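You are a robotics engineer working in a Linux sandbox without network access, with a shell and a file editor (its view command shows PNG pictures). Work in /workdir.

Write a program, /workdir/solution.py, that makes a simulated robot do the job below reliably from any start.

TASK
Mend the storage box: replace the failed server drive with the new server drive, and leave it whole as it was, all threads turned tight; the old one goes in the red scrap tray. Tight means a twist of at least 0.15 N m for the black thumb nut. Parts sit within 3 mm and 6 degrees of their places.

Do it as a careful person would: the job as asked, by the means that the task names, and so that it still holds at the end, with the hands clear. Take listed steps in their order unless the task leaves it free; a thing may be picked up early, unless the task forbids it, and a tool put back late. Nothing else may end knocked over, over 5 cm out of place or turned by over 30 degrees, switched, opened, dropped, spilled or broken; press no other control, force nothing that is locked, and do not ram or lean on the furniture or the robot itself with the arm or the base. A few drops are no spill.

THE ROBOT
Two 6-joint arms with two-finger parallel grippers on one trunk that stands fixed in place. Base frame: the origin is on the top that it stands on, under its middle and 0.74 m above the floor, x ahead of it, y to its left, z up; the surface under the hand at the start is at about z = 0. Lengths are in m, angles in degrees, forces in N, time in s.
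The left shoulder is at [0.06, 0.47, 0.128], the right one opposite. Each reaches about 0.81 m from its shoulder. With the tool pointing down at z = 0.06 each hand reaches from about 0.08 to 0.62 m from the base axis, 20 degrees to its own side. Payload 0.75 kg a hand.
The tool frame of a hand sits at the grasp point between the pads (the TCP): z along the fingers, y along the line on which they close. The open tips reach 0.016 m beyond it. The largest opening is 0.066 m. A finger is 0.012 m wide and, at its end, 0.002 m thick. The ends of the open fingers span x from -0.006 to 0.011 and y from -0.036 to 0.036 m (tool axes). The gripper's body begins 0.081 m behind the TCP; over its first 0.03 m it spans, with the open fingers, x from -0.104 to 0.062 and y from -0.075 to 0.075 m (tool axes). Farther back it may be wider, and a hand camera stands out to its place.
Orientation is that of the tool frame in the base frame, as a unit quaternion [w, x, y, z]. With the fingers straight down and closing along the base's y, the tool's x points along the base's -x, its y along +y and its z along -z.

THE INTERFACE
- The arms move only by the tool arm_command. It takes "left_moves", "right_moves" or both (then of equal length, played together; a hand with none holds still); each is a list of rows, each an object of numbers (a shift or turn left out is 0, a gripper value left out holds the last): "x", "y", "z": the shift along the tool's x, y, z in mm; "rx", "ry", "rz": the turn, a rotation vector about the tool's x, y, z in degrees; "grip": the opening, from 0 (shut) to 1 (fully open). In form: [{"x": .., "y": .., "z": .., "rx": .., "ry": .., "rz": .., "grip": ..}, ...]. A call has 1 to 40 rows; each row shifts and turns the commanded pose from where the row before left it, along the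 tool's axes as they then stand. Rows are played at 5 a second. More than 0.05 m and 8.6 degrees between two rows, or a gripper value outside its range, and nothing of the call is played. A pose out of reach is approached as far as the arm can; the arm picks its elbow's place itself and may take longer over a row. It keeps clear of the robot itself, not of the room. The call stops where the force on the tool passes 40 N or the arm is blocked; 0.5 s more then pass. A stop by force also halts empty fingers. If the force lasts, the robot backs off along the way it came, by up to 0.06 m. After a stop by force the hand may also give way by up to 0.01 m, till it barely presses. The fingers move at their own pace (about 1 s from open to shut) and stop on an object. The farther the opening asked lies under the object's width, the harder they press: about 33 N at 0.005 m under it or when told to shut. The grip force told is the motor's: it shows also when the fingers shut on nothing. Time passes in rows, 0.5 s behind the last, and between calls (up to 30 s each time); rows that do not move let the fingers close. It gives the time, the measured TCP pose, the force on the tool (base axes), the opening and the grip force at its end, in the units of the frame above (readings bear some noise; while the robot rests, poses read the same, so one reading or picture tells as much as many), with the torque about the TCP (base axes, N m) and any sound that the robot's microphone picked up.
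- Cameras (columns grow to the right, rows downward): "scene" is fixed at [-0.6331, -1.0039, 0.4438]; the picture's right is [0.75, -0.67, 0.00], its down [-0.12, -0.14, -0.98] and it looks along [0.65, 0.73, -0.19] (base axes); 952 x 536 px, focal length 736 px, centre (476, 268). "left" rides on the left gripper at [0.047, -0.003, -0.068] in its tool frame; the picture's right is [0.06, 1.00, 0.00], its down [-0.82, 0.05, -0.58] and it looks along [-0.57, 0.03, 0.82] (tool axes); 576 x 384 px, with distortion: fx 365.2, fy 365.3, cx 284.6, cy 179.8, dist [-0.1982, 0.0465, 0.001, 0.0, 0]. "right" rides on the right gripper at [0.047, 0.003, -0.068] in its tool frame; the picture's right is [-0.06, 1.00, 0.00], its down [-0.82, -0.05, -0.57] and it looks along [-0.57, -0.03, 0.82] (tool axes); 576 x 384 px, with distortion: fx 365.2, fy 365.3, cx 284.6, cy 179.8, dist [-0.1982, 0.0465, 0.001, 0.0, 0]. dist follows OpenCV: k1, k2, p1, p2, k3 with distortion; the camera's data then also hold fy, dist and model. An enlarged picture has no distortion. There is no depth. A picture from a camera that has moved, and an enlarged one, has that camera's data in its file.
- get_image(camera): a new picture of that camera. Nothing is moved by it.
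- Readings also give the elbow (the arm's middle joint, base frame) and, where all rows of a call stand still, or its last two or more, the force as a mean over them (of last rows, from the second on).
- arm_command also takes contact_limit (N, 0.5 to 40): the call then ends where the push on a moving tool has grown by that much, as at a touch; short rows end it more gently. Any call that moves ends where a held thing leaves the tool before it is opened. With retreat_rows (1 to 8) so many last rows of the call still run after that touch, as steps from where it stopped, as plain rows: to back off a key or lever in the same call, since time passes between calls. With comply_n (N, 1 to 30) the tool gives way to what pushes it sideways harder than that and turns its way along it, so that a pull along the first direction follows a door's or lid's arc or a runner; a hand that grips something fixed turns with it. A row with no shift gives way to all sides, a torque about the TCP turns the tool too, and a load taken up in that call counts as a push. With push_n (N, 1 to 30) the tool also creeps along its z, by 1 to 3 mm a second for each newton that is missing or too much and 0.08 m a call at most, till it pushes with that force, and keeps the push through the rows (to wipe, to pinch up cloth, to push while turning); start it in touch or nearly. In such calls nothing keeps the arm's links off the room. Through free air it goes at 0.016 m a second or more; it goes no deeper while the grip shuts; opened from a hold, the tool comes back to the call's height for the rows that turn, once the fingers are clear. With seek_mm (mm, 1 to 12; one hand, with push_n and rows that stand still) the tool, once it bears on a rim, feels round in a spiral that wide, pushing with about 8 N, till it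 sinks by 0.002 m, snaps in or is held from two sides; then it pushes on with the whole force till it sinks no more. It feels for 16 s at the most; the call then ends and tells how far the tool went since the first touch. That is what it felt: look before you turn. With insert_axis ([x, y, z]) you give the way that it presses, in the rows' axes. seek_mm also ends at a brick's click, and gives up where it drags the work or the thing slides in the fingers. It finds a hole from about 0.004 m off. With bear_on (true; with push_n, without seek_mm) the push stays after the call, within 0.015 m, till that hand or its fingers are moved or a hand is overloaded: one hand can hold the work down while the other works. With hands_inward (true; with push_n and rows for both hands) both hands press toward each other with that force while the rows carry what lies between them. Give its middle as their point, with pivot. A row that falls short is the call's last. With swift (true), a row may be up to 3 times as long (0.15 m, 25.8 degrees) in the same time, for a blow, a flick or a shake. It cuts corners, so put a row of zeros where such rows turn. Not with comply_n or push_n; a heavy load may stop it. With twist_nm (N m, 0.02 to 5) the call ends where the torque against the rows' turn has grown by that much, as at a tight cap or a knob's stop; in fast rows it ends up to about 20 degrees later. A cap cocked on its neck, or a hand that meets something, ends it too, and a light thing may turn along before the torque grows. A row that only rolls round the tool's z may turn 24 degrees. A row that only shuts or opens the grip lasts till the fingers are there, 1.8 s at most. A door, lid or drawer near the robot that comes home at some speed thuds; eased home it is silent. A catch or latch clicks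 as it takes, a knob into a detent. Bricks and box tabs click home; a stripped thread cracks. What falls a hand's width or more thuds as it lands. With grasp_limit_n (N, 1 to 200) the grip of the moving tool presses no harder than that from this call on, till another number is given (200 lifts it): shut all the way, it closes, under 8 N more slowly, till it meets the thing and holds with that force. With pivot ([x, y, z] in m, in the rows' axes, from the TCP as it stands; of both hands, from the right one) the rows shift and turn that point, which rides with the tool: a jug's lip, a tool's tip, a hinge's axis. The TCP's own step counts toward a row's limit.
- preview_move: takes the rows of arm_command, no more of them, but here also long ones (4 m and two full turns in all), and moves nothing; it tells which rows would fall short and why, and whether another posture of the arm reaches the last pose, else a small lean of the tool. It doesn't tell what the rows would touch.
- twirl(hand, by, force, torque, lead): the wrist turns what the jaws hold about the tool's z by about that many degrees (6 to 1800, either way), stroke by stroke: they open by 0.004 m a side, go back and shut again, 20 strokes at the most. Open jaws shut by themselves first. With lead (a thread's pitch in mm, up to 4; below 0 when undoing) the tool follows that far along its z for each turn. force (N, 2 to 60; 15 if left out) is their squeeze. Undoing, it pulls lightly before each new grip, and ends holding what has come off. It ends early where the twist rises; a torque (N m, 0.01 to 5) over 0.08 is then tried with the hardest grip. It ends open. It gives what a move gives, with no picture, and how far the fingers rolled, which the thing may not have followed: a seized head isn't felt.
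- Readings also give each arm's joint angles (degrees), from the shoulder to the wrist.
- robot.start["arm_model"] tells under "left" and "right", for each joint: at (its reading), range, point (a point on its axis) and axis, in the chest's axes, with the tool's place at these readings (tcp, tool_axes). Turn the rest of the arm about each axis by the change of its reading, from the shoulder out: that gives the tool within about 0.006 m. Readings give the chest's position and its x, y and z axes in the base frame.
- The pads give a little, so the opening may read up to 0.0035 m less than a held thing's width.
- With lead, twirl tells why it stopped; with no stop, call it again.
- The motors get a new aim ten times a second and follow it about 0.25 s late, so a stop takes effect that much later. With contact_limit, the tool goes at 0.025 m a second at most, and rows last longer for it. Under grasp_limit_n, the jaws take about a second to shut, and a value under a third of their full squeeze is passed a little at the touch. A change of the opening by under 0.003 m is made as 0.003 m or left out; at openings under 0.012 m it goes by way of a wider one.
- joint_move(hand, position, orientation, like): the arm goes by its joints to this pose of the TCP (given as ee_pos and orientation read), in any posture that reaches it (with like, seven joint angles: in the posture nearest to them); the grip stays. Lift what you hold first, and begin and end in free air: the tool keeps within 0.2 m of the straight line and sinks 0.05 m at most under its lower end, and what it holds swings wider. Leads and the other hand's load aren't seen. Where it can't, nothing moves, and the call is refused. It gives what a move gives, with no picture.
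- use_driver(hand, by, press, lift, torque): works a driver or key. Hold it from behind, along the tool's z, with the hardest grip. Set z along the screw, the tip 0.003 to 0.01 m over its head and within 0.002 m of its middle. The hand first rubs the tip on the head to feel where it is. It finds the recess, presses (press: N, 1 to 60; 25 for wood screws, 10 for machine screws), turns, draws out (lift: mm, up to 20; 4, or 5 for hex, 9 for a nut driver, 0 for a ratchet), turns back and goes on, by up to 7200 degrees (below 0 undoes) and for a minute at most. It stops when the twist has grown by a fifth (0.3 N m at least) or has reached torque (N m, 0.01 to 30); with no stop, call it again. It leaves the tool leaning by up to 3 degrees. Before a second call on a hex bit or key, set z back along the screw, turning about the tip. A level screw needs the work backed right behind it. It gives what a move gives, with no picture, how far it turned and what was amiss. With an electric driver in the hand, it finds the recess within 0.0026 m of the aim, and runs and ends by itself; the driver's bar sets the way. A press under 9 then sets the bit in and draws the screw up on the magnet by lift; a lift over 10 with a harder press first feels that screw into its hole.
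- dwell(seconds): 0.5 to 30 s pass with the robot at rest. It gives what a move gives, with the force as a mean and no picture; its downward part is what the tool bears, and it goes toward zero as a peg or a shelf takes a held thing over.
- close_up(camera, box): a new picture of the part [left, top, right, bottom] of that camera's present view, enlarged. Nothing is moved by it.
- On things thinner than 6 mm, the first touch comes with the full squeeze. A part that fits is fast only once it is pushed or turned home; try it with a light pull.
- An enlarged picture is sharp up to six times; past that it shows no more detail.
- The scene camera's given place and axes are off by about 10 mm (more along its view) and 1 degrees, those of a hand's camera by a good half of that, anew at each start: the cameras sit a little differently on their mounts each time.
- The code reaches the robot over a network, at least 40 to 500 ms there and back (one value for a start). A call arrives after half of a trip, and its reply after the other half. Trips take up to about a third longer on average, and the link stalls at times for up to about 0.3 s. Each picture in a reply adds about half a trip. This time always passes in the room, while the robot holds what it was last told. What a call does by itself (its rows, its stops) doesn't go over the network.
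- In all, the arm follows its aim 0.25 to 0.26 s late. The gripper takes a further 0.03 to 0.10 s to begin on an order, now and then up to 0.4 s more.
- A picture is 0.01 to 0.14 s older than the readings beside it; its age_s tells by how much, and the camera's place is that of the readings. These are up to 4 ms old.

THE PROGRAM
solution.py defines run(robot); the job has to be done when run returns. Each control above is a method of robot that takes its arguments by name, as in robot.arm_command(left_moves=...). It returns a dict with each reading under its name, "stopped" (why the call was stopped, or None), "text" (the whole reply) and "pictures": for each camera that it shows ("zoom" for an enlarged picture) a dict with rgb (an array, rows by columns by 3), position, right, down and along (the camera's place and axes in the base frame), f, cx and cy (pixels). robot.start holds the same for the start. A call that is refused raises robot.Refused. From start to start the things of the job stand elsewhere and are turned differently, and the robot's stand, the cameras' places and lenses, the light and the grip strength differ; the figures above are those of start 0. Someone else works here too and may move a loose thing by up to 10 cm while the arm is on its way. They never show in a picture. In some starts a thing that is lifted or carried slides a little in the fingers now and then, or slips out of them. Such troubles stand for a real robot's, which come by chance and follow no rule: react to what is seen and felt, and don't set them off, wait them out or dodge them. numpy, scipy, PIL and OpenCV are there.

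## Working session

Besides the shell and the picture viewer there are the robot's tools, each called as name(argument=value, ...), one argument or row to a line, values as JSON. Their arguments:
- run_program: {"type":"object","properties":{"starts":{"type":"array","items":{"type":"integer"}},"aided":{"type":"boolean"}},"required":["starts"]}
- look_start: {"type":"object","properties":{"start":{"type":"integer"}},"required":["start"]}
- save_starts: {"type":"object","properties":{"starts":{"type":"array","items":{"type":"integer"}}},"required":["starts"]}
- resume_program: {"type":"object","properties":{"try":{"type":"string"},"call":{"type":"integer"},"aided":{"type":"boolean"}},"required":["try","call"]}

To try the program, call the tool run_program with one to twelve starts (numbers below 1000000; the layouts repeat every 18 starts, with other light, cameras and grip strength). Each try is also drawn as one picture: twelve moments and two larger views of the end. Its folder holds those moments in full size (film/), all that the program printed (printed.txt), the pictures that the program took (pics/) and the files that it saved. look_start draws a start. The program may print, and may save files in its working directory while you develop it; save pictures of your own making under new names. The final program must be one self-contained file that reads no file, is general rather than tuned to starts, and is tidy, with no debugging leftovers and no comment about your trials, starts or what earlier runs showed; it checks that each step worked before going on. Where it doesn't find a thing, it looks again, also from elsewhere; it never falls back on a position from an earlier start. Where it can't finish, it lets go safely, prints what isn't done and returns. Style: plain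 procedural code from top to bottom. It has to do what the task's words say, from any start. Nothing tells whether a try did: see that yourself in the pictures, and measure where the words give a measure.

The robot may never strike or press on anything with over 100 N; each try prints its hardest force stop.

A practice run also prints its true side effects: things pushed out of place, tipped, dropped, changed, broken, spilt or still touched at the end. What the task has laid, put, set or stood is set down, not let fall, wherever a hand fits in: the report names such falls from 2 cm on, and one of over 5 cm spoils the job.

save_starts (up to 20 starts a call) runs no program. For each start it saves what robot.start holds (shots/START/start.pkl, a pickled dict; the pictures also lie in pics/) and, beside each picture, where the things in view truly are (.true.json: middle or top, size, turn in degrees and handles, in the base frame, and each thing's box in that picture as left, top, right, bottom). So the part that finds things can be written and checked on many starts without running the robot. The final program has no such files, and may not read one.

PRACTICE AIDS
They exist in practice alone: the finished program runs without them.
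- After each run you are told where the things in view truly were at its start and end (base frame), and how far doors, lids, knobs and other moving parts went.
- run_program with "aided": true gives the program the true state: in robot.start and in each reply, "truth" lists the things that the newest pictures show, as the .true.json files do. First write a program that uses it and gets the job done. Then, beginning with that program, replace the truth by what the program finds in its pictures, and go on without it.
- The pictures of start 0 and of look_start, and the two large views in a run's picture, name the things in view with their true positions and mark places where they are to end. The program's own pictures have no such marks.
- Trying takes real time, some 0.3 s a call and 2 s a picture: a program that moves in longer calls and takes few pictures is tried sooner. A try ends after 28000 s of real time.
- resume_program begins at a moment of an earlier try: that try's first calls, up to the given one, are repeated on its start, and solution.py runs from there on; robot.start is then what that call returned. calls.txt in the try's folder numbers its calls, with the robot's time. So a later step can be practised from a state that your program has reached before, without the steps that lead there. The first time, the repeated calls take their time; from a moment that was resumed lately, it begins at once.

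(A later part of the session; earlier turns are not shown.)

```bash
cd /workdir/dev; cat p3_see.py p4_filter.py
```

```text
# ---------------------------------------------------------------- matching models to pictures

def project(pic, points):
    x, y = points[..., 0] / points[..., 2], points[..., 1] / points[..., 2]
    if pic.get("dist") is not None:
        k1, k2, p1, p2 = pic["dist"][:4]
        r2 = x * x + y * y
        g = 1 + k1 * r2 + k2 * r2 * r2
        x, y = x * g + 2 * p1 * x * y + p2 * (r2 + 2 * x * x), y * g + p1 * (r2 + 2 * y * y) + 2 * p2 * x * y
    return np.stack([pic["f"] * x + pic["cx"], pic.get("fy", pic["f"]) * y + pic["cy"]], -1)


def in_view(pic, points, border=3):
    """The pixels of points given in camera axes, and which of them the picture shows."""
    ahead = (points[..., 2] > 0.02) & (np.hypot(points[..., 0], points[..., 1]) < 1.3 * points[..., 2])
    u = project(pic, np.where(ahead[..., None], points, [0, 0, 1.0]))
    size = np.array(pic["rgb"].shape[1::-1])
    seen = ahead & (u > border).all(-1) & (u < size - 1 - border).all(-1)
    u = np.clip(u, 0, size - 1)
    if "hidden" in pic:
        seen &= pic["hidden"][u[..., 1].astype(int), u[..., 0].astype(int)] == 0
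    return u, seen


def cast(solids, eye, rays):
    """Where rays from eye first meet the solids, with the number of the solid and the face that they meet."""
    reach, which, face = np.full(len(rays), np.inf), np.full(len(rays), -1), np.full(len(rays), -1)
    rays = np.where(np.abs(rays) < 1e-9, 1e-9, rays)
    for k, (_, g, _) in enumerate(solids):
        if len(g) == 6:
            a, b = (g[:3] - eye) / rays, (g[3:] - eye) / rays
            near = np.minimum(a, b)
            enter, leave, side = near.max(1), np.maximum(a, b).min(1), near.argmax(1)
        else:
            e = eye[:2] - g[:2]
            square, along = rays[:, 0]**2 + rays[:, 1]**2, rays[:, :2] @ e
            root = along * along - square * (e @ e - g[2]**2)
            half = np.sqrt(np.maximum(root, 0))
            a, b = (g[3] - eye[2]) / rays[:, 2], (g[4] - eye[2]) / rays[:, 2]
            cap, wall = np.minimum(a, b), (-along - half) / square
            enter, side = np.maximum(cap, wall), np.where(cap > wall, 2, 3)
            leave = np.where(root > 0, np.minimum(np.maximum(a, b), (half - along) / square), -np.inf)
        hit = (enter < leave) & (enter > 0) & (enter < reach)
        reach[hit], which[hit], face[hit] = enter[hit], k, side[hit]
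    return reach, which, face


def tones(solids):
    return np.array([TONE[colour] for _, _, colour in solids] + [TONE["table"]])


def outline(solids, eye, focal):
    """Points about five pixels apart along all edges of the solids, and their directions."""
    points, ways = [], []

    def count(middle, length, least):
        return int(np.clip(length * focal / max(np.linalg.norm(middle - eye), 0.04) / 5, least, 150))

    def add_line(p, q):
        n = count((p + q) / 2, np.linalg.norm(q - p), 1)
        points.append(p + np.outer((np.arange(n) + 0.5) / n, q - p))
        ways.append(np.tile(unit(q - p), (n, 1)))

    for kind, g, _ in solids:
        if kind == "box":
            for a, i, j in itertools.product(range(3), (0, 3), (0, 3)):
                p = g[:3].copy()
                p[a - 1], p[a - 2] = g[(a - 1) % 3 + i], g[(a - 2) % 3 + j]
                add_line(p, p + np.eye(3)[a] * (g[a + 3] - g[a]))
        for z in {"cylinder": g[3:], "disc": g[4:]}.get(kind, ()):
            t = np.linspace(0, 2 * np.pi, count(np.r_[g[:2], z], 8 * g[2], 10), endpoint=False)
            points.append(np.c_[g[0] + g[2] * np.cos(t), g[1] + g[2] * np.sin(t), 0 * t + z])
            ways.append(np.c_[-np.sin(t), np.cos(t), 0 * t])
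        if kind == "cylinder":
            e = eye[:2] - g[:2]
            for s in (1, -1):
                t = np.arctan2(e[1], e[0]) + s * np.arccos(min(1, g[2] / np.linalg.norm(e)))
                flank = g[:2] + g[2] * np.array([np.cos(t), np.sin(t)])
                add_line(np.r_[flank, g[3]], np.r_[flank, g[4]])
    return np.vstack(points), np.vstack(ways)


def pixels(pic, T, points, ways):
    """The pixels of edge points, and the directions across the edges."""
    u = project(pic, apply(T, points))
    t = unit(project(pic, apply(T, points + 1e-4 * ways)) - u)
    return u, np.c_[-t[:, 1], t[:, 0]]


def visible_edges(pic, solids, T, others):
    """The edge points that should show, with the sense of their contrast and their weight."""
    eye = inv(T)[:3, 3]
    points, ways = outline(solids, eye, pic["f"])
    seen = in_view(pic, apply(T, points))[1]
    points, ways = points[seen], ways[seen]
    Q = apply(T, points)
    across = np.c_[pixels(pic, T, points, ways)[1], 0 * Q[:, 0]] * Q[:, 2:] * 1.2 / pic["f"]
    rays = np.vstack([Q, Q - across, Q + across])
    reach, which, face = cast(solids, eye, rays @ T[:3, :3])
    tone = tones(solids)[which]
    for more, pose in others:
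        reach2, which, face2 = cast(more, inv(pose)[:3, 3], rays @ pose[:3, :3])
        hit = reach2 < reach
        reach[hit], tone[hit], face[hit] = reach2[hit], tones(more)[which[hit]], face2[hit] + 10
    depth = (np.minimum(reach, 99).reshape(3, -1) - 1) * np.linalg.norm(Q, axis=1)
    contrast, face = np.diff(tone.reshape(3, -1)[1:], axis=0)[0], face.reshape(3, -1)
    keep = (depth[0] > -0.0003) & ((contrast != 0) | (face[1] != face[2]) | (np.abs(depth[1] - depth[2]) > 0.004))
    weight = np.where(contrast != 0, 1, 0.3) * np.linalg.norm(np.cross(ways, unit(points - eye)), axis=1)
    return points[keep], ways[keep], (np.sign(contrast) * (np.abs(contrast) > 0.33))[keep], weight[keep]


def edge_strength(pic, u, normals, sense, reach):
    """The strength of an edge at each half pixel along the normals."""
    if "channels" not in pic:
        r, g, b = cv2.split(cv2.GaussianBlur(pic["rgb"].astype(np.float32), (0, 0), 0.7))
        pic["channels"] = np.dstack([0.299 * r + 0.587 * g + 0.114 * b, g - (r + b) / 2, 0.7 * (r - b)])
    steps = np.arange(-reach - 1, reach + 1.01, 0.5)
    profile = 0
    for along in (-1.5, 0, 1.5):
        start = u + along * np.c_[normals[:, 1], -normals[:, 0]]
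        xy = (start[:, None] + steps[None, :, None] * normals[:, None]).astype(np.float32)
        profile = profile + cv2.remap(pic["channels"], xy, None, cv2.INTER_CUBIC, borderMode=cv2.BORDER_REPLICATE) / 3
    slope = profile[:, 2:] - profile[:, :-2]
    return steps[1:-1], np.linalg.norm(slope, axis=2) * (slope[..., 0] * sense[:, None] >= 0)


def edge_candidates(pic, u, normals, sense, reach):
    """The places and the worth of the four strongest edges along each normal."""
    steps, strength = edge_strength(pic, u, normals, sense, reach)
    a, b, c = strength[:, :-2], strength[:, 1:-1], strength[:, 2:]
    peak = np.where((b > a) & (b >= c) & (b > 2.5), b, 0)
    place = steps[1:-1] + 0.25 * (a - c) / np.minimum(a - 2 * b + c, -1e-6)
    best = np.argsort(-peak, axis=1)[:, :4]
    peak, place = np.take_along_axis(peak, best, 1), np.take_along_axis(place, best, 1)
    return np.where(peak > 0, place, 0), peak**2 / (peak**2 + 64)


def edge_jacobian(pic, T, points, normals, centre):
    u = project(pic, apply(T, points))
    moved = [project(pic, apply(T @ nudge(e, centre), points)) for e in np.eye(6) * 1e-3]
    return u, ((np.array(moved) - u) * normals).sum(2).T * 1e3


def coarse_match(pic, edges, T, centre, doubt):
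    """Of many poses that the doubt allows, the one whose edges best meet those of the picture."""
    points, ways, sense, weight = edges
    u, normals = pixels(pic, T, points, ways)
    J = edge_jacobian(pic, T, points, normals, centre)[1] @ np.linalg.cholesky(doubt)
    _, spread, axes = np.linalg.svd(J / np.sqrt(len(J)), full_matrices=False)
    reach = int(min(4 * np.linalg.norm(spread) + 4, 90))
    steps, strength = edge_strength(pic, u, normals, sense, reach)
    strength = (strength**2 / (strength**2 + 150)).astype(np.float32)
    rng, rows = np.random.default_rng(0), np.arange(len(u))
    best, scatter = np.zeros((1, 6)), np.full(6, 1.3)
    for blur in np.geomspace(max(spread[0] / 4, 1.5), 1.2, 4):
        smooth = cv2.GaussianBlur(strength, (int(blur * 6) * 2 + 1, 1), blur * 2) * weight[:, None]
        tries = np.vstack([best, best[rng.integers(len(best), size=2500)] + rng.normal(size=(2500, 6)) * scatter @ axes])
        column = np.clip(np.round((tries @ J.T - steps[0]) * 2).astype(int), 0, len(steps) - 1)
        worth = smooth[rows, column].sum(1) * (1 - 0.004 * (tries**2).sum(1))
        best, scatter = tries[np.argsort(-worth)[:25]], np.minimum(0.8, 1.2 * blur / (spread + 1e-6))
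    return T @ nudge(np.linalg.cholesky(doubt) @ best[0], centre)


def match(pic, edges_at, expected, centre, doubt):
    """Fit a model's edges to a picture, starting from its expected pose in camera axes."""
    T, prior = expected, np.linalg.inv(doubt)
    edges = edges_at(T)
    if len(edges[0]) < 12:
        return None
    T = coarse_match(pic, edges, T, centre, doubt)
    for reach, width in ((8, 2.5), (4, 1.3), (3, 0.7)):
        points, ways, sense, weight = edges_at(T)
        if len(points) < 12:
            return None
        start, normals = pixels(pic, T, points, ways)
        places, worth = edge_candidates(pic, start, normals, sense, reach)
        for _ in range(5):
            u, J = edge_jacobian(pic, T, points, normals, centre)
            miss = places - ((u - start) * normals).sum(1)[:, None]
            chance = worth * np.exp(-0.5 * (miss / width)**2)
            share = chance / (chance.sum(1, keepdims=True) + 0.15) * weight[:, None] / (6 * width**2)
            info, pull = (J.T * share.sum(1)) @ J, J.T @ (share * miss).sum(1)
            step = np.linalg.solve(info + prior, pull - prior @ offset(expected, T, centre))
            last, T = T, T @ nudge(step, centre)
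    good = chance.max(1) > 0.15
    telling = weight[:, None] * J[:, :2]**2  # how much each point tells of the place along the model's x and y
    spare = 2 * telling.max(0) + 1e-9
    return {"pose": last, "info": info, "pull": pull, "score": good @ weight / weight.sum(), "count": good @ weight,
            "pixels": u, "good": good,
            "each way": ((good @ telling + spare) / (telling.sum(0) + spare)).min()}


def finger_edges(pic, T, width):
    points, ways, sense = [], [], []
    for s in (1, -1):
        corners = FINGER * [1, s, 1] + [0, s * width / 2, 0]
        for p, q, shares in zip(corners, corners[1:], ((0.3, 0.95, 30), (0.2, 0.8, 8), (0.05, 0.95, 40))):
            points.append(p + np.outer(np.linspace(*shares), q - p))
            ways.append(np.tile(unit(q - p), (shares[2], 1)))
            sense.append(np.full(shares[2], s))
    points, ways, sense = np.vstack(points), np.vstack(ways), np.concatenate(sense)
    seen = in_view({k: v for k, v in pic.items() if k != "hidden"}, apply(T, points))[1]
    return points[seen], ways[seen], sense[seen], np.ones(seen.sum())


def finger_mask(pic, T, width):
    mask = np.zeros(pic["rgb"].shape[:2], np.uint8)
    corners = np.vstack([FINGER, KNUCKLE, FINGER[:1]])
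    rim = np.vstack([np.linspace(p, q, 12) for p, q in zip(corners, corners[1:])])
    for s in (1, -1):
        Q = apply(T, rim * [1, s, 1] + [0, s * width / 2, 0])
        Q[:, 2] = np.maximum(Q[:, 2], np.hypot(Q[:, 0], Q[:, 1]) / 1.5)
        cv2.fillPoly(mask, [np.round(project(pic, Q)).astype(np.int32)], 1)
    grow = 2 * int(pic["f"] / 73) + 1
    return cv2.dilate(mask, np.ones((grow, grow), np.uint8))


# ---------------------------------------------------------------- the filter
# Its blocks: for each arm the joints' offsets, their slack, their sag and the camera's mounting;
# for each part a nudge of its pose, which is given relative to its owner (a part, a hand or the table).

def add_block(name, spread, mean=0.0):
    """Start a block of the filter afresh."""
    if name not in S["block"]:
        S["block"][name] = np.arange(len(S["x"]), len(S["x"]) + 6)
        S["x"], S["P"] = np.pad(S["x"], (0, 6)), np.pad(S["P"], (0, 6))
    k = S["block"][name]
    S["P"][k], S["P"][:, k], S["x"][k] = 0, 0, mean
    loosen(name, spread)


def loosen(name, spread):
    k = S["block"][name]
    S["P"][k, k] += np.square(spread)


def give(name, spread, centre=ORIGIN):
    """Allow for a part having moved by about the spread, in its owner's axes."""
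    k, T = S["block"][name], S["parts"][name]["pose"]
    ways = np.array([offset(T, nudge(e, centre) @ T) for e in np.diag(spread) * 0.01]) * 100
    S["P"][np.ix_(k, k)] += ways.T @ ways


def value(name):
    return S["x"][S["block"][name]]


def put(name, pose, spread, owner=None):
    """Enter a part at a pose relative to its owner."""
    add_block(name, spread)
    S["parts"][name] = {"pose": pose, "owner": owner}


def joint_error(hand, q):
    lever = np.sin(np.radians([0, q[1] + ELBOW_BEND, q[1] + q[2], 0, q[1] + q[2] + q[4], 0]))
    return value(hand + " offset") + value(hand + " slack") + value(hand + " sag") * lever


def where(name):
    """The believed pose of a part, of a hand, or of a hand's camera, in the base frame."""
    if name is None:
        return np.eye(4)
    if name in SIDE:
        q = S[name]["q"]
        return forward(name, q + joint_error(name, q))
    if name.endswith(" camera"):
        hand = name.split()[0]
        return where(hand) @ S[hand]["mount"] @ nudge(value(name))
    part = S["parts"][name]
    return where(part["owner"]) @ part["pose"] @ nudge(value(name))


def blocks_of(name):
    if name is None:
        return set()
    if name in SIDE:
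        return {name + " offset", name + " slack", name + " sag"}
    return {name} | blocks_of(name.split()[0] if name.endswith(" camera") else S["parts"][name]["owner"])


def relative(base, name, centre=ORIGIN):
    """The pose of name in base's axes, and its derivative by the filter's state."""
    T = inv(where(base)) @ where(name)
    J = np.zeros((6, len(S["x"])))
    for block in blocks_of(base) ^ blocks_of(name):
        for k in S["block"][block]:
            S["x"][k] += 1e-3
            J[:, k] = offset(T, inv(where(base)) @ where(name), centre) * 1e3
            S["x"][k] -= 1e-3
    return T, J


def absorb(base, name, centre, pose, info, pull=np.zeros(6)):
    """Take in a measurement of name in base's axes: a pose, its information and the fit's remaining pull."""
    before, P = S["x"].copy(), S["P"]
    for _ in range(3):
        T, J = relative(base, name, centre)
        gain = P @ J.T @ np.linalg.inv(np.eye(6) + info @ J @ P @ J.T)
        S["x"] = before + gain @ (pull + info @ (offset(T, pose, centre) + J @ (S["x"] - before)))
    P = P - gain @ info @ J @ P
    S["P"] = (P + P.T) / 2


def hand_to(name, owner, spread):
    """Give a part another owner, where it stands."""
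    T, J = relative(owner, name)
    k = S["block"][name]
    change = np.eye(len(S["x"]))
    change[k] = J
    S["P"], S["x"][k] = change @ S["P"] @ change.T, 0
    S["parts"][name] = {"pose": T, "owner": owner}
    loosen(name, spread)


def mask_picture(pic):
    """Mark what the fingers hide and what glare has wiped out."""
    hand = pic["hand"]
    glare = cv2.erode((pic["rgb"].min(2) > 248).astype(np.uint8), np.ones((5, 5)))
    pic["hidden"] = glare | finger_mask(pic, inv(where(hand + " camera")) @ where(hand), S[hand]["width"])


def picture(hand, box=None):
    if box is None:
        pic = dict(S["robot"].get_image(camera=hand)["pictures"][hand])
    else:
        pic = dict(S["robot"].close_up(camera=hand, box=[int(b) for b in box])["pictures"]["zoom"])
    pic.update(hand=hand, q=S[hand]["q"], eye=inv(where(hand + " camera")))
    mask_picture(pic)
    return pic


def measure(pic, name, edges_at, centre, least, each_way=0.0):
    """Match a model and, if enough of its edges show, also along each of its two axes, let the filter learn from it."""
    camera = pic["hand"] + " camera"
    T, J = relative(camera, name, centre)
    found = match(pic, edges_at, T, centre, 1.5 * J @ S["P"] @ J.T + np.diag(FIT_FLOOR**2 * 4))
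    if found is None or found["score"] < least or found["each way"] < each_way:
        return None
    depth = np.r_[DEPTH_FLOOR * 1000 * (centre - inv(T)[:3, 3]), 0, 0, 0]
    soften = np.linalg.inv(np.eye(6) + found["info"] @ (np.diag(FIT_FLOOR**2) + np.outer(depth, depth)))
    absorb(camera, name, centre, found["pose"], soften @ found["info"], soften @ found["pull"])
    return found


def see_fingers(pic):
    hand = pic["hand"]
    found = measure(pic, hand, lambda T: finger_edges(pic, T, S[hand]["width"]), ORIGIN, 0.6)
    mask_picture(pic)
    return found


def riders(name):
    """The parts that sit in their places on a part, or that a hand holds."""
    return [n for n, part in S["parts"].items() if part["owner"] == name]


def assembly(name):
    return MODEL[name] + [solid for n in riders(name) for solid in shifted(MODEL[n], inv(where(name)) @ where(n))]


def surroundings(hand, eye, name):
    """All that may hide a part from a hand's camera, or lie behind it."""
    others = [(MODEL[n], eye @ where(n)) for n, part in S["parts"].items() if name not in (n, part["owner"])]
    return others + [(gripper(S[OTHER[hand]]["width"]), eye @ where(OTHER[hand]))]


def see(pic, name, least=0.65):
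    """Match a part, with all that sits in place on it, to a picture."""
    eye = inv(where(pic["hand"] + " camera"))
    solids, others = assembly(name), surroundings(pic["hand"], eye, name)
    points = visible_edges(pic, solids, eye @ where(name), others)[0]
    if len(points) < 12:
        return None
    loose = S["parts"][name]["owner"] is None and name != "chassis"
    return measure(pic, name, lambda T: visible_edges(pic, solids, T, others), points.mean(0), least, 0.35 * loose)
```

```bash
cd /workdir/dev; cat p5_move.py p6_lost.py
```

```text
# ---------------------------------------------------------------- moving the arms
# A joint only follows once its aim leads it by its dead band. For each arm the program keeps the joint
# readings q, the lead that the aim has at present, and the bands, which it learns on the way.

def read_pose(reply, hand):
    w, x, y, z = reply[hand + "_orientation"]
    return frame(reply[hand + "_ee_pos"], Rotation.from_quat([x, y, z, w]).as_matrix())


def note_joints(hand, q):
    """Each joint that has moved takes up its slack anew."""
    travel = np.abs(q - S[hand].get("q", q))
    moved = S["block"][hand + " slack"][travel > 0.12]
    S["P"][moved], S["P"][:, moved], S["x"][moved] = 0, 0, 0
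    loosen(hand + " slack", SLACK * (travel > 0.12))
    loosen(hand + " offset", 0.06 * SLACK * np.sqrt(travel.max()))
    S[hand]["q"] = q


def take_reply(reply):
    """Note the readings of a reply; the rounded joint angles are refined with the tool's pose."""
    S["reply"] = reply
    for hand in SIDE:
        q = np.delete(np.array(reply[hand + "_joint angles"], float), 2)
        J = joint_jacobian(hand, q)
        note_joints(hand, q + np.linalg.solve(J.T @ J + 2 * np.eye(6), J.T @ gap(read_pose(reply, hand), forward(hand, q))))
        S[hand]["width"] = reply[hand + "_gripper_width"]
    return reply


def begin(robot):
    S.clear()
    S.update(robot=robot, x=np.zeros(0), P=np.zeros((0, 0)), block={}, parts={}, heard="", seat=dict(SEAT), running={}, barred=[])
    S["fallen"] = {}  # the parts that have fallen, each with its width where it is pinched
    S["heights"] = np.full(level(0, CELL).shape[:2], HIGHEST, np.float32)
    for hand in SIDE:
        pic = robot.start["pictures"][hand]
        axes = Rotation.from_matrix(np.array([pic["right"], pic["down"], pic["along"]]).T).as_matrix()
        S[hand] = {"mount": inv(read_pose(robot.start, hand)) @ frame(pic["position"], axes), "lead": np.zeros(6),
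                   "band": np.array([0.33, 0.5, 0.42, 0.18, 0.1, 0.36]), "doubt": np.array([np.diag([0.16, 0.01])] * 6)}
        add_block(hand + " offset", [1, 0.6, 0.8, 2.2, 2.2, 3])
        add_block(hand + " slack", SLACK)
        add_block(hand + " sag", [0, 0.2, 0.4, 0, 0.2, 0], [0, 0.1, 0.4, 0, 0.1, 0])
        add_block(hand + " camera", [2, 2, 5.5, 0.6, 0.6, 0.6])
    take_reply(robot.start)


def readings_for(hand, T):
    """The joint readings at which the tool truly stands at T."""
    q = inverse(hand, T)
    return q - joint_error(hand, q)


def margin(hand, T):
    """By how many degrees a pose keeps off the nearest limit of a joint."""
    q = readings_for(hand, T)
    return min((q - JOINT_LOW).min(), (JOINT_HIGH - q).min())


def leaning_on(hand, force):
    """The lead of the joints that makes the tool push with a force."""
    return joint_jacobian(hand, S[hand]["q"])[:3].T @ force * (0.18 / np.pi) / STIFFNESS


def rows_through(hand, aims):
    """The rows that lead through these joint angles; a step that is too long for one row takes two."""
    poses = [forward(hand, aims[0])]
    for T in [forward(hand, q) for q in aims[1:]]:
        too_long = (np.linalg.norm(gap(T, poses[-1]).reshape(2, 3), axis=1) > [48, 8.4]).any()
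        poses += [between(poses[-1], T, 0.5)] * int(too_long) + [T]
    return [dict(zip(("x", "y", "z", "rx", "ry", "rz"), offset(A, B).tolist())) for A, B in zip(poses, poses[1:])]


def width_of(name):
    return S["fallen"].get(name, GRIP[name]["width"])


def opening_for(name):
    return min(GRIP[name]["opening"] - GRIP[name]["width"] + width_of(name), FULL_OPENING)


def holding(hand, name):
    return S[hand]["width"] > 0.0005 and abs(S[hand]["width"] - width_of(name)) < (0.007 if name in S["fallen"] else 0.004)


def command(hand, rows, free=True, **options):
    """Send rows to an arm; tells whether they were stopped, which is a trouble if the way was meant to be free."""
    stopped = take_reply(S["robot"].arm_command(**{hand + "_moves": rows}, **options))["stopped"]
    S["heard"] += S["reply"]["text"].partition("heard:")[2].partition("\n")[0]
    for arm in (S["left"], S["right"]) if stopped else ():
        arm["lead"] = np.zeros(6)
        arm["doubt"][:, 0, 0] += 0.1
    for name in riders(hand):
        if not holding(hand, name):
            T = where(name)
            put(name, flat(*T[:2, 3], heading(T), under(terrain(0, [name]), T[None, :3, 3])[0]), FIXED)
            S["fallen"][name] = GRIP[name]["width"]
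            raise Trouble("the %s has slipped out of the fingers" % name)
    if stopped and free:
        raise Trouble("the %s arm was stopped: %s" % (hand, stopped))
    return bool(stopped)


def play(hand, path, opening=None, free=True, **options):
    """Run through a list of joint readings, leading each joint by its band; tells why it stopped, if it did."""
    arm = S[hand]
    aims, goal, way = [arm["q"] + arm["lead"]], arm["q"], np.zeros(6)
    for q in path:
        moves = np.abs(q - goal) > 0.03
        way, goal = np.where(moves, np.sign(q - goal), way), np.where(moves, q, goal)
        aims.append(goal + arm["band"] * way)
    aims += [aims[-1], goal]
    rows = rows_through(hand, aims)
    if opening is not None:
        rows[0]["grip"] = opening / FULL_OPENING
    distance = np.abs(goal - arm["q"]).max()
    if command(hand, rows, free, **options):
        return S["reply"]["stopped"]
    arm["lead"] = goal - arm["q"]
    for j in range(6) if free else ():
        doubt = arm["doubt"][j]
        doubt += np.diag([0.001 + (0.015 * distance)**2, 0.00002 + (0.001 * distance)**2])
        if way[j]:
            sense = np.array([1, way[j]])
            gain = doubt @ sense / (sense @ doubt @ sense + 0.14**2)
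            doubt -= np.outer(gain, sense @ doubt)
            bias, wider = gain * (goal[j] - arm["q"][j])
            arm["lead"][j] -= bias
            arm["band"][j] = np.clip(arm["band"][j] + wider, 0.03, 1.2)
    return None


def bear(hand, q, force):
    """Go over, bit by bit, to pushing upward with a force from the joint readings q."""
    aims = np.linspace(S[hand]["q"] + S[hand]["lead"], q + leaning_on(hand, [0, 0, force]), 4)
    return play(hand, aims[1:], free=False)


def line(hand, T, step=20.0, **options):
    """Move the tool along a straight line, step millimetres a row."""
    A = where(hand)
    way = gap(T, A)
    n = int(np.clip(np.ceil(max(np.linalg.norm(way[:3]) / step, np.linalg.norm(way[3:]) / 6)), 1, 34))
    shares = np.arange(1, n + 1) / n
    if n > 1:
        shares = np.r_[0.3 / n, shares[:-1], 1 - 0.3 / n, 1]
    return play(hand, [readings_for(hand, between(A, T, s)) for s in shares], **options)


def swing(hand, poses, opening=None):
    """Move through free air by the joints, from pose to pose."""
    knots = [S[hand]["q"]] + [readings_for(hand, T) for T in poses]
    fine = np.vstack([np.linspace(a, b, 20) for a, b in zip(knots, knots[1:])])
    steps = [np.linalg.norm(gap(forward(hand, a), forward(hand, b)).reshape(2, 3), axis=1) for a, b in zip(fine, fine[1:])]
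    rows = np.r_[0, np.cumsum((np.array(steps) / [28, 6.5]).max(1))]
    n = int(rows[-1]) + 2
    path = np.array([np.interp(np.r_[0.3, np.arange(1, n), n - 0.3, n] / n * rows[-1], rows, joint) for joint in fine.T]).T
    for part in np.array_split(path, len(path) // 35 + 1):
        play(hand, part, opening)


def settle(hand, goal, limits, point=ORIGIN, tries=8):
    """Bring a point of the tool within limits (base axes) of where the tool pose goal() has it."""
    arm = S[hand]
    for attempt in range(tries + 1):
        now = where(hand) @ frame(point)
        miss = gap(goal() @ frame(point), now) / limits
        if np.abs(miss).max() < 1 or attempt == tries:
            return np.abs(miss).max()
        J = joint_jacobian(hand, arm["q"])
        J[:3] += np.cross(np.radians(J[3:].T), (now[:3, 3] - where(hand)[:3, 3]) * 1000).T
        J /= np.asarray(limits, float)[:, None]
        best = (np.inf, None)
        for used in itertools.product((0, 1), repeat=6):
            A = J * used
            step = np.linalg.solve(A.T @ A + 0.05 * np.eye(6), A.T @ miss)
            cost = np.sum((miss - A @ step)**2) + np.sum((0.1 * A)**2)
            if any(used) and cost < best[0]:
                best = (cost, step)
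        play(hand, [arm["q"] + best[1] / max(1, np.abs(best[1]).max() / 2.5)])


def set_grip(hand, opening):
    command(hand, [{"grip": min(opening / FULL_OPENING, 1)}])


def roll(hand, turn, pause=0):
    """Turn the tool about its own axis, clockwise seen from above; gives the twist that it then bears."""
    n = int(np.ceil(abs(turn) / 22))
    command(hand, [{"rz": turn / n}] * n + [{"rz": 0}] * pause)
    return -read_pose(S["reply"], hand)[:3, 2] @ S["reply"][hand + "_torque"]


# ---------------------------------------------------------------- finding a fallen part, in any pose

def skin(solids, count=200):
    """Points spread evenly over the outside of the solids, with their normals and colours."""
    corners = lattice(solids, 1)
    low, size = corners.min(0), np.ptp(corners, axis=0)
    step = np.sqrt(2 * size @ np.roll(size, 1) / count)
    points, normals, looks = [], [], []
    for normal in np.vstack([np.eye(3), -np.eye(3)]):
        cells = np.where(normal, 1, np.ceil(size / step)).astype(int)
        eye = low + 1000 * normal
        rays = low + size * (np.argwhere(np.ones(cells)) + 0.5) / cells - eye
        reach, which, _ = cast(solids, eye, rays)
        points += list(eye + rays[which >= 0] * reach[which >= 0, None])
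        normals += [normal * np.prod(np.where(normal, 1, size / cells / step))] * (which >= 0).sum()
        looks += [list(TONE).index(solids[k][2]) for k in which[which >= 0]]
    return np.array(points), np.array(normals), np.array(looks)


def evidence(pic, name, before=None):
    """For each line of sight: how far the known things are, and for each colour whether it speaks for a part (1) or against (-1).

    What else stands on the table is told by an earlier picture from the same place, else by the map.
    """
    eye, ways = inv(pic["eye"])[:3, 3], RAYS @ pic["eye"][:3, :3]
    depth, known = eye[2] / np.maximum(-ways[:, 2], 1e-3), np.full(len(RAYS), "table", object)

    def showing(pic, points):
        u, seen = in_view(pic, points)
        return {colour: mask[tuple(u[:, ::-1].round().astype(int).T)] & seen for colour, mask in colours(pic).items()}, seen

    def near(mask):
        return cv2.dilate(mask.astype(np.uint8).reshape(-1, len(SIGHTS)), np.ones((5, 5))).ravel()

    if before:
        known[~showing(before, apply(before["eye"], eye + ways * depth[:, None]))[0]["table"]] = "grey"
    for solids, T in surroundings(pic["hand"], pic["eye"], name)[:-1]:
        reach, which, face = cast(solids, inv(T)[:3, 3], RAYS @ T[:3, :3])
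        hit = reach < depth
        depth[hit], known[hit] = reach[hit], np.where(face == 2, np.array([solid[2] for solid in solids])[which], "grey")[hit]
    heights = widened(S["heights"], 0.015)
    for share in () if before else np.linspace(0.3, 1, 30):
        points = eye + ways * (depth * share)[:, None]
        known[under(heights, points) > np.maximum(points[:, 2], 0.002)] = "grey"
    shows, seen = showing(pic, RAYS)
    stands_out = np.where(shows["bare"], -1.0, seen * (1.0 - near(known != "table")))
    definite = np.any([shows[colour] for colour in ("bare", "dark", "light", "red", "orange", "blue")], 0)
    maps = []
    for colour in list(TONE)[:-1]:
        alike = ("dark", "grey", "light") if colour == "grey" else (colour, "grey")[:1 + (colour in ("dark", "light"))]
        shaded = shows["dark"] & (colour == "light")
        maps.append(stands_out + np.where(shows[colour], 1.0 - near(np.isin(known, alike)), -1.0 * (definite & ~shaded)))
    if name in NUTS:  # something large that is new doesn't speak for a nut
        maps = [m * np.where(m > 0, 1.3 - 1.5 * cv2.blur(np.maximum(m, 0).reshape(-1, len(SIGHTS)), (21, 21)).ravel(), 0.7) for m in maps]
    return pic["eye"], depth.astype(np.float32), np.array(maps, np.float32) / 2


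def vote(view, points, looks):
    """What one view says of points (camera axes) having these colours; nothing if they are out of sight."""
    _, depth, maps = view
    cells = ((points[..., :2] / np.maximum(points[..., 2:], 0.01) - SIGHTS[[0, 40]]) / (SIGHTS[1] - SIGHTS[0]) + 0.5).astype(int)
    k = np.clip(cells[..., 1], 0, len(SIGHTS) - 81) * len(SIGHTS) + np.clip(cells[..., 0], 0, len(SIGHTS) - 1)
    return maps[looks, k] * (points[..., 2] < depth[k] + 0.012)


def played_down(view, place, radius):
    """The view with less weight on what it shows round a place."""
    eye, depth, maps = view
    aside = np.linalg.norm(np.cross(unit(RAYS), apply(eye, place)), axis=1)
    return eye, depth, np.where((aside < radius) & (maps > 0), 0.2 * maps, maps)


def pose_judge(name, views):
    """A function that tells, for many centres and turns of a part, how well its colours explain what is new in the views."""
    points, normals, looks = skin(MODEL[name])
    points, ground = points - centre_of(name), terrain(0.01, [name])

    def worth(places, turns):
        R = turns.as_matrix()
        placed = places[:, None] + points @ R.transpose(0, 2, 1)
        afloat = (placed[..., 2] - under(ground, placed.reshape(-1, 3)).reshape(len(R), -1)).min(1)
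        total = -3000 * (np.maximum(-0.002 - placed[..., 2].min(1), 0) + np.maximum(afloat - 0.005, 0))
        for view in views:
            facing = np.einsum("nij,ni->nj", R, unit(inv(view[0])[:3, 3] - places)) @ normals.T
            Q = apply(view[0], places)[:, None] + points @ (view[0][:3, :3] @ R).transpose(0, 2, 1)
            total += (np.maximum(facing, 0) * vote(view, Q, looks)).sum(1)
        return total

    return worth


def likely_poses(name, views, spots):
    """The poses of a part near one of the spots that suit the views best: on each of its sides, and at any slant (last)."""
    if not views or not len(spots):
        return []
    rng, (points, _, looks) = np.random.default_rng(len(views)), skin(MODEL[name])
    gain = sum(vote(view, apply(view[0], spots)[:, None], np.unique(looks)).max(1) for view in views)
    spots = spots[np.argsort(-gain)[:400]]
    worth = pose_judge(name, [view for view in views if np.abs(vote(view, apply(view[0], spots), looks[0])).sum() > 3])
    points, found = points - centre_of(name), []
    for up in UPS + [None]:
        slant = Rotation.random(1500, rng) if up is None else Rotation.from_rotvec(np.radians(tipping(up)))
        turns = Rotation.from_euler("z", rng.uniform(0, 7, (1500, 1))) * slant
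        places = spots[(len(spots) * rng.random(1500)**2).astype(int)] - turns.apply(rng.choice(points, 1500) * rng.random((1500, 1)))
        for spread in np.geomspace(1.2, 0.1, 18 if up is None else 9):
            parents = rng.choice(np.argsort(-worth(places, turns))[:int(3 + 25 * spread)], 300)
            step = rng.normal(size=(300, 6)) * spread * rng.random((300, 1))**1.5
            places = places[parents] + step[:, :3] * (0.003 + 0.25 * points.max())
            turns = Rotation.from_rotvec(step[:, 3:] * [0.4 * (up is None), 0.4 * (up is None), 0.4]) * turns[parents]
        worths = worth(places, turns)
        k = worths.argmax()
        found.append((worths[k], frame(places[k], turns[k].as_matrix()) @ frame(-centre_of(name)), up is None))
    found.sort(key=lambda entry: -entry[0])
    trace('likely', [(round(w), round(T[2, 2], 1), free) for w, T, free in found])
    return [(T, free) for value, T, free in found if value > max(0.75 * found[0][0], 2)]


def alike(name, A, B):
    """Whether two poses of a part look much the same; a nut is round, and all parts look the same from the back."""
    same = np.abs(A[:3, 0] @ B[:3, 0]) > 0.98 or name in NUTS
    return same and A[:3, 2] @ B[:3, 2] > 0.98 and np.linalg.norm(apply(A, centre_of(name)) - apply(B, centre_of(name))) < 0.008


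def in_tray(name, pose):
    return (np.abs(apply(inv(where("tray")) @ pose, centre_of(name))) < [0.062, 0.077, 0.06]).all()


def choose_pose(name, pics, poses):
    """Enter a fallen part at that of the poses, or of their reverses, at which its edges match best; tells whether they match well."""
    guesses = []
    for T, free in poses:
        height, centre = apply(T, corners_of(name))[:, 2].min() - 0.004 * in_tray(name, T), apply(T, centre_of(name))
        grounded = height < 0.008 and not free
        spread = [4, 4, 0.5 if grounded else 4] + [6 if free else 0.7] * 2 + [6]
        for turn, trust in ((ORIGIN, 1), (180 * T[:3, 0] if free else [0, 0, 180], 0.97)):
            pose = raised(nudge(np.r_[ORIGIN, turn], centre) @ T, -height * grounded)
            if not any(alike(name, pose, other) and weight > 0.95 for other, _, weight in guesses):
                guesses.append((pose, spread, trust * (1 if grounded else 0.9)))
    if np.linalg.norm(gap(poses[0][0], seat_of(name))[:2]) < 100:
        guesses.append((seat_of(name), [2, 2, 1, 0.5, 0.5, 1], 1))
    start, best = (S["x"], S["P"]), (-np.inf,)
    for T, spread, trust in guesses:
        S["x"], S["P"] = start[0].copy(), start[1].copy()
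        put(name, T, FIXED)
        give(name, spread, apply(T, centre_of(name)))
        review(pics * 2, name, 0.55)
        shares, counts = np.array([agreement(pic, name) for pic in pics]).T
        worth = trust * (counts.sum() * shares.mean()**0.1 if name in NUTS else shares.mean())  # a nut's collar adds faint edges
        trace('guess', brief(T), '%.2f' % T[2, 2], '->', brief(where(name)), '%.2f' % where(name)[2, 2], 'worth %.3f' % worth)
        if worth > best[0]:
            best = (worth, S["x"], S["P"], S["parts"][name], trust * np.sort(shares)[-3:].mean())
    S["x"], S["P"], S["parts"][name] = best[1:4]
    review(pics)
    return best[4] > (0.5 if name in NUTS else 0.66)


def agreement(pic, name):
    """The share and the number of a part's edge points that a picture shows where they should be."""
    solids, others = MODEL[name] + NUT_HOLES * (name in NUTS), surroundings(pic["hand"], pic["eye"], name)
    found = match(pic, lambda T: visible_edges(pic, solids, T, others), pic["eye"] @ where(name), centre_of(name), np.eye(6) / 2)
    return (found["score"], found["count"]) if found else (0.3, 0)


SIGHTS = np.linspace(-1.05, 1.05, 271)
RAYS = np.dstack(np.meshgrid(SIGHTS, SIGHTS[40:-40], 1.0)).reshape(-1, 3)
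UPS = [rot([turn, 0, 0])[2] for turn in (0, 90, 146, 180)] + [np.array([1.0, 0, 0])]  # at 146 degrees the hood lies on its handle
```

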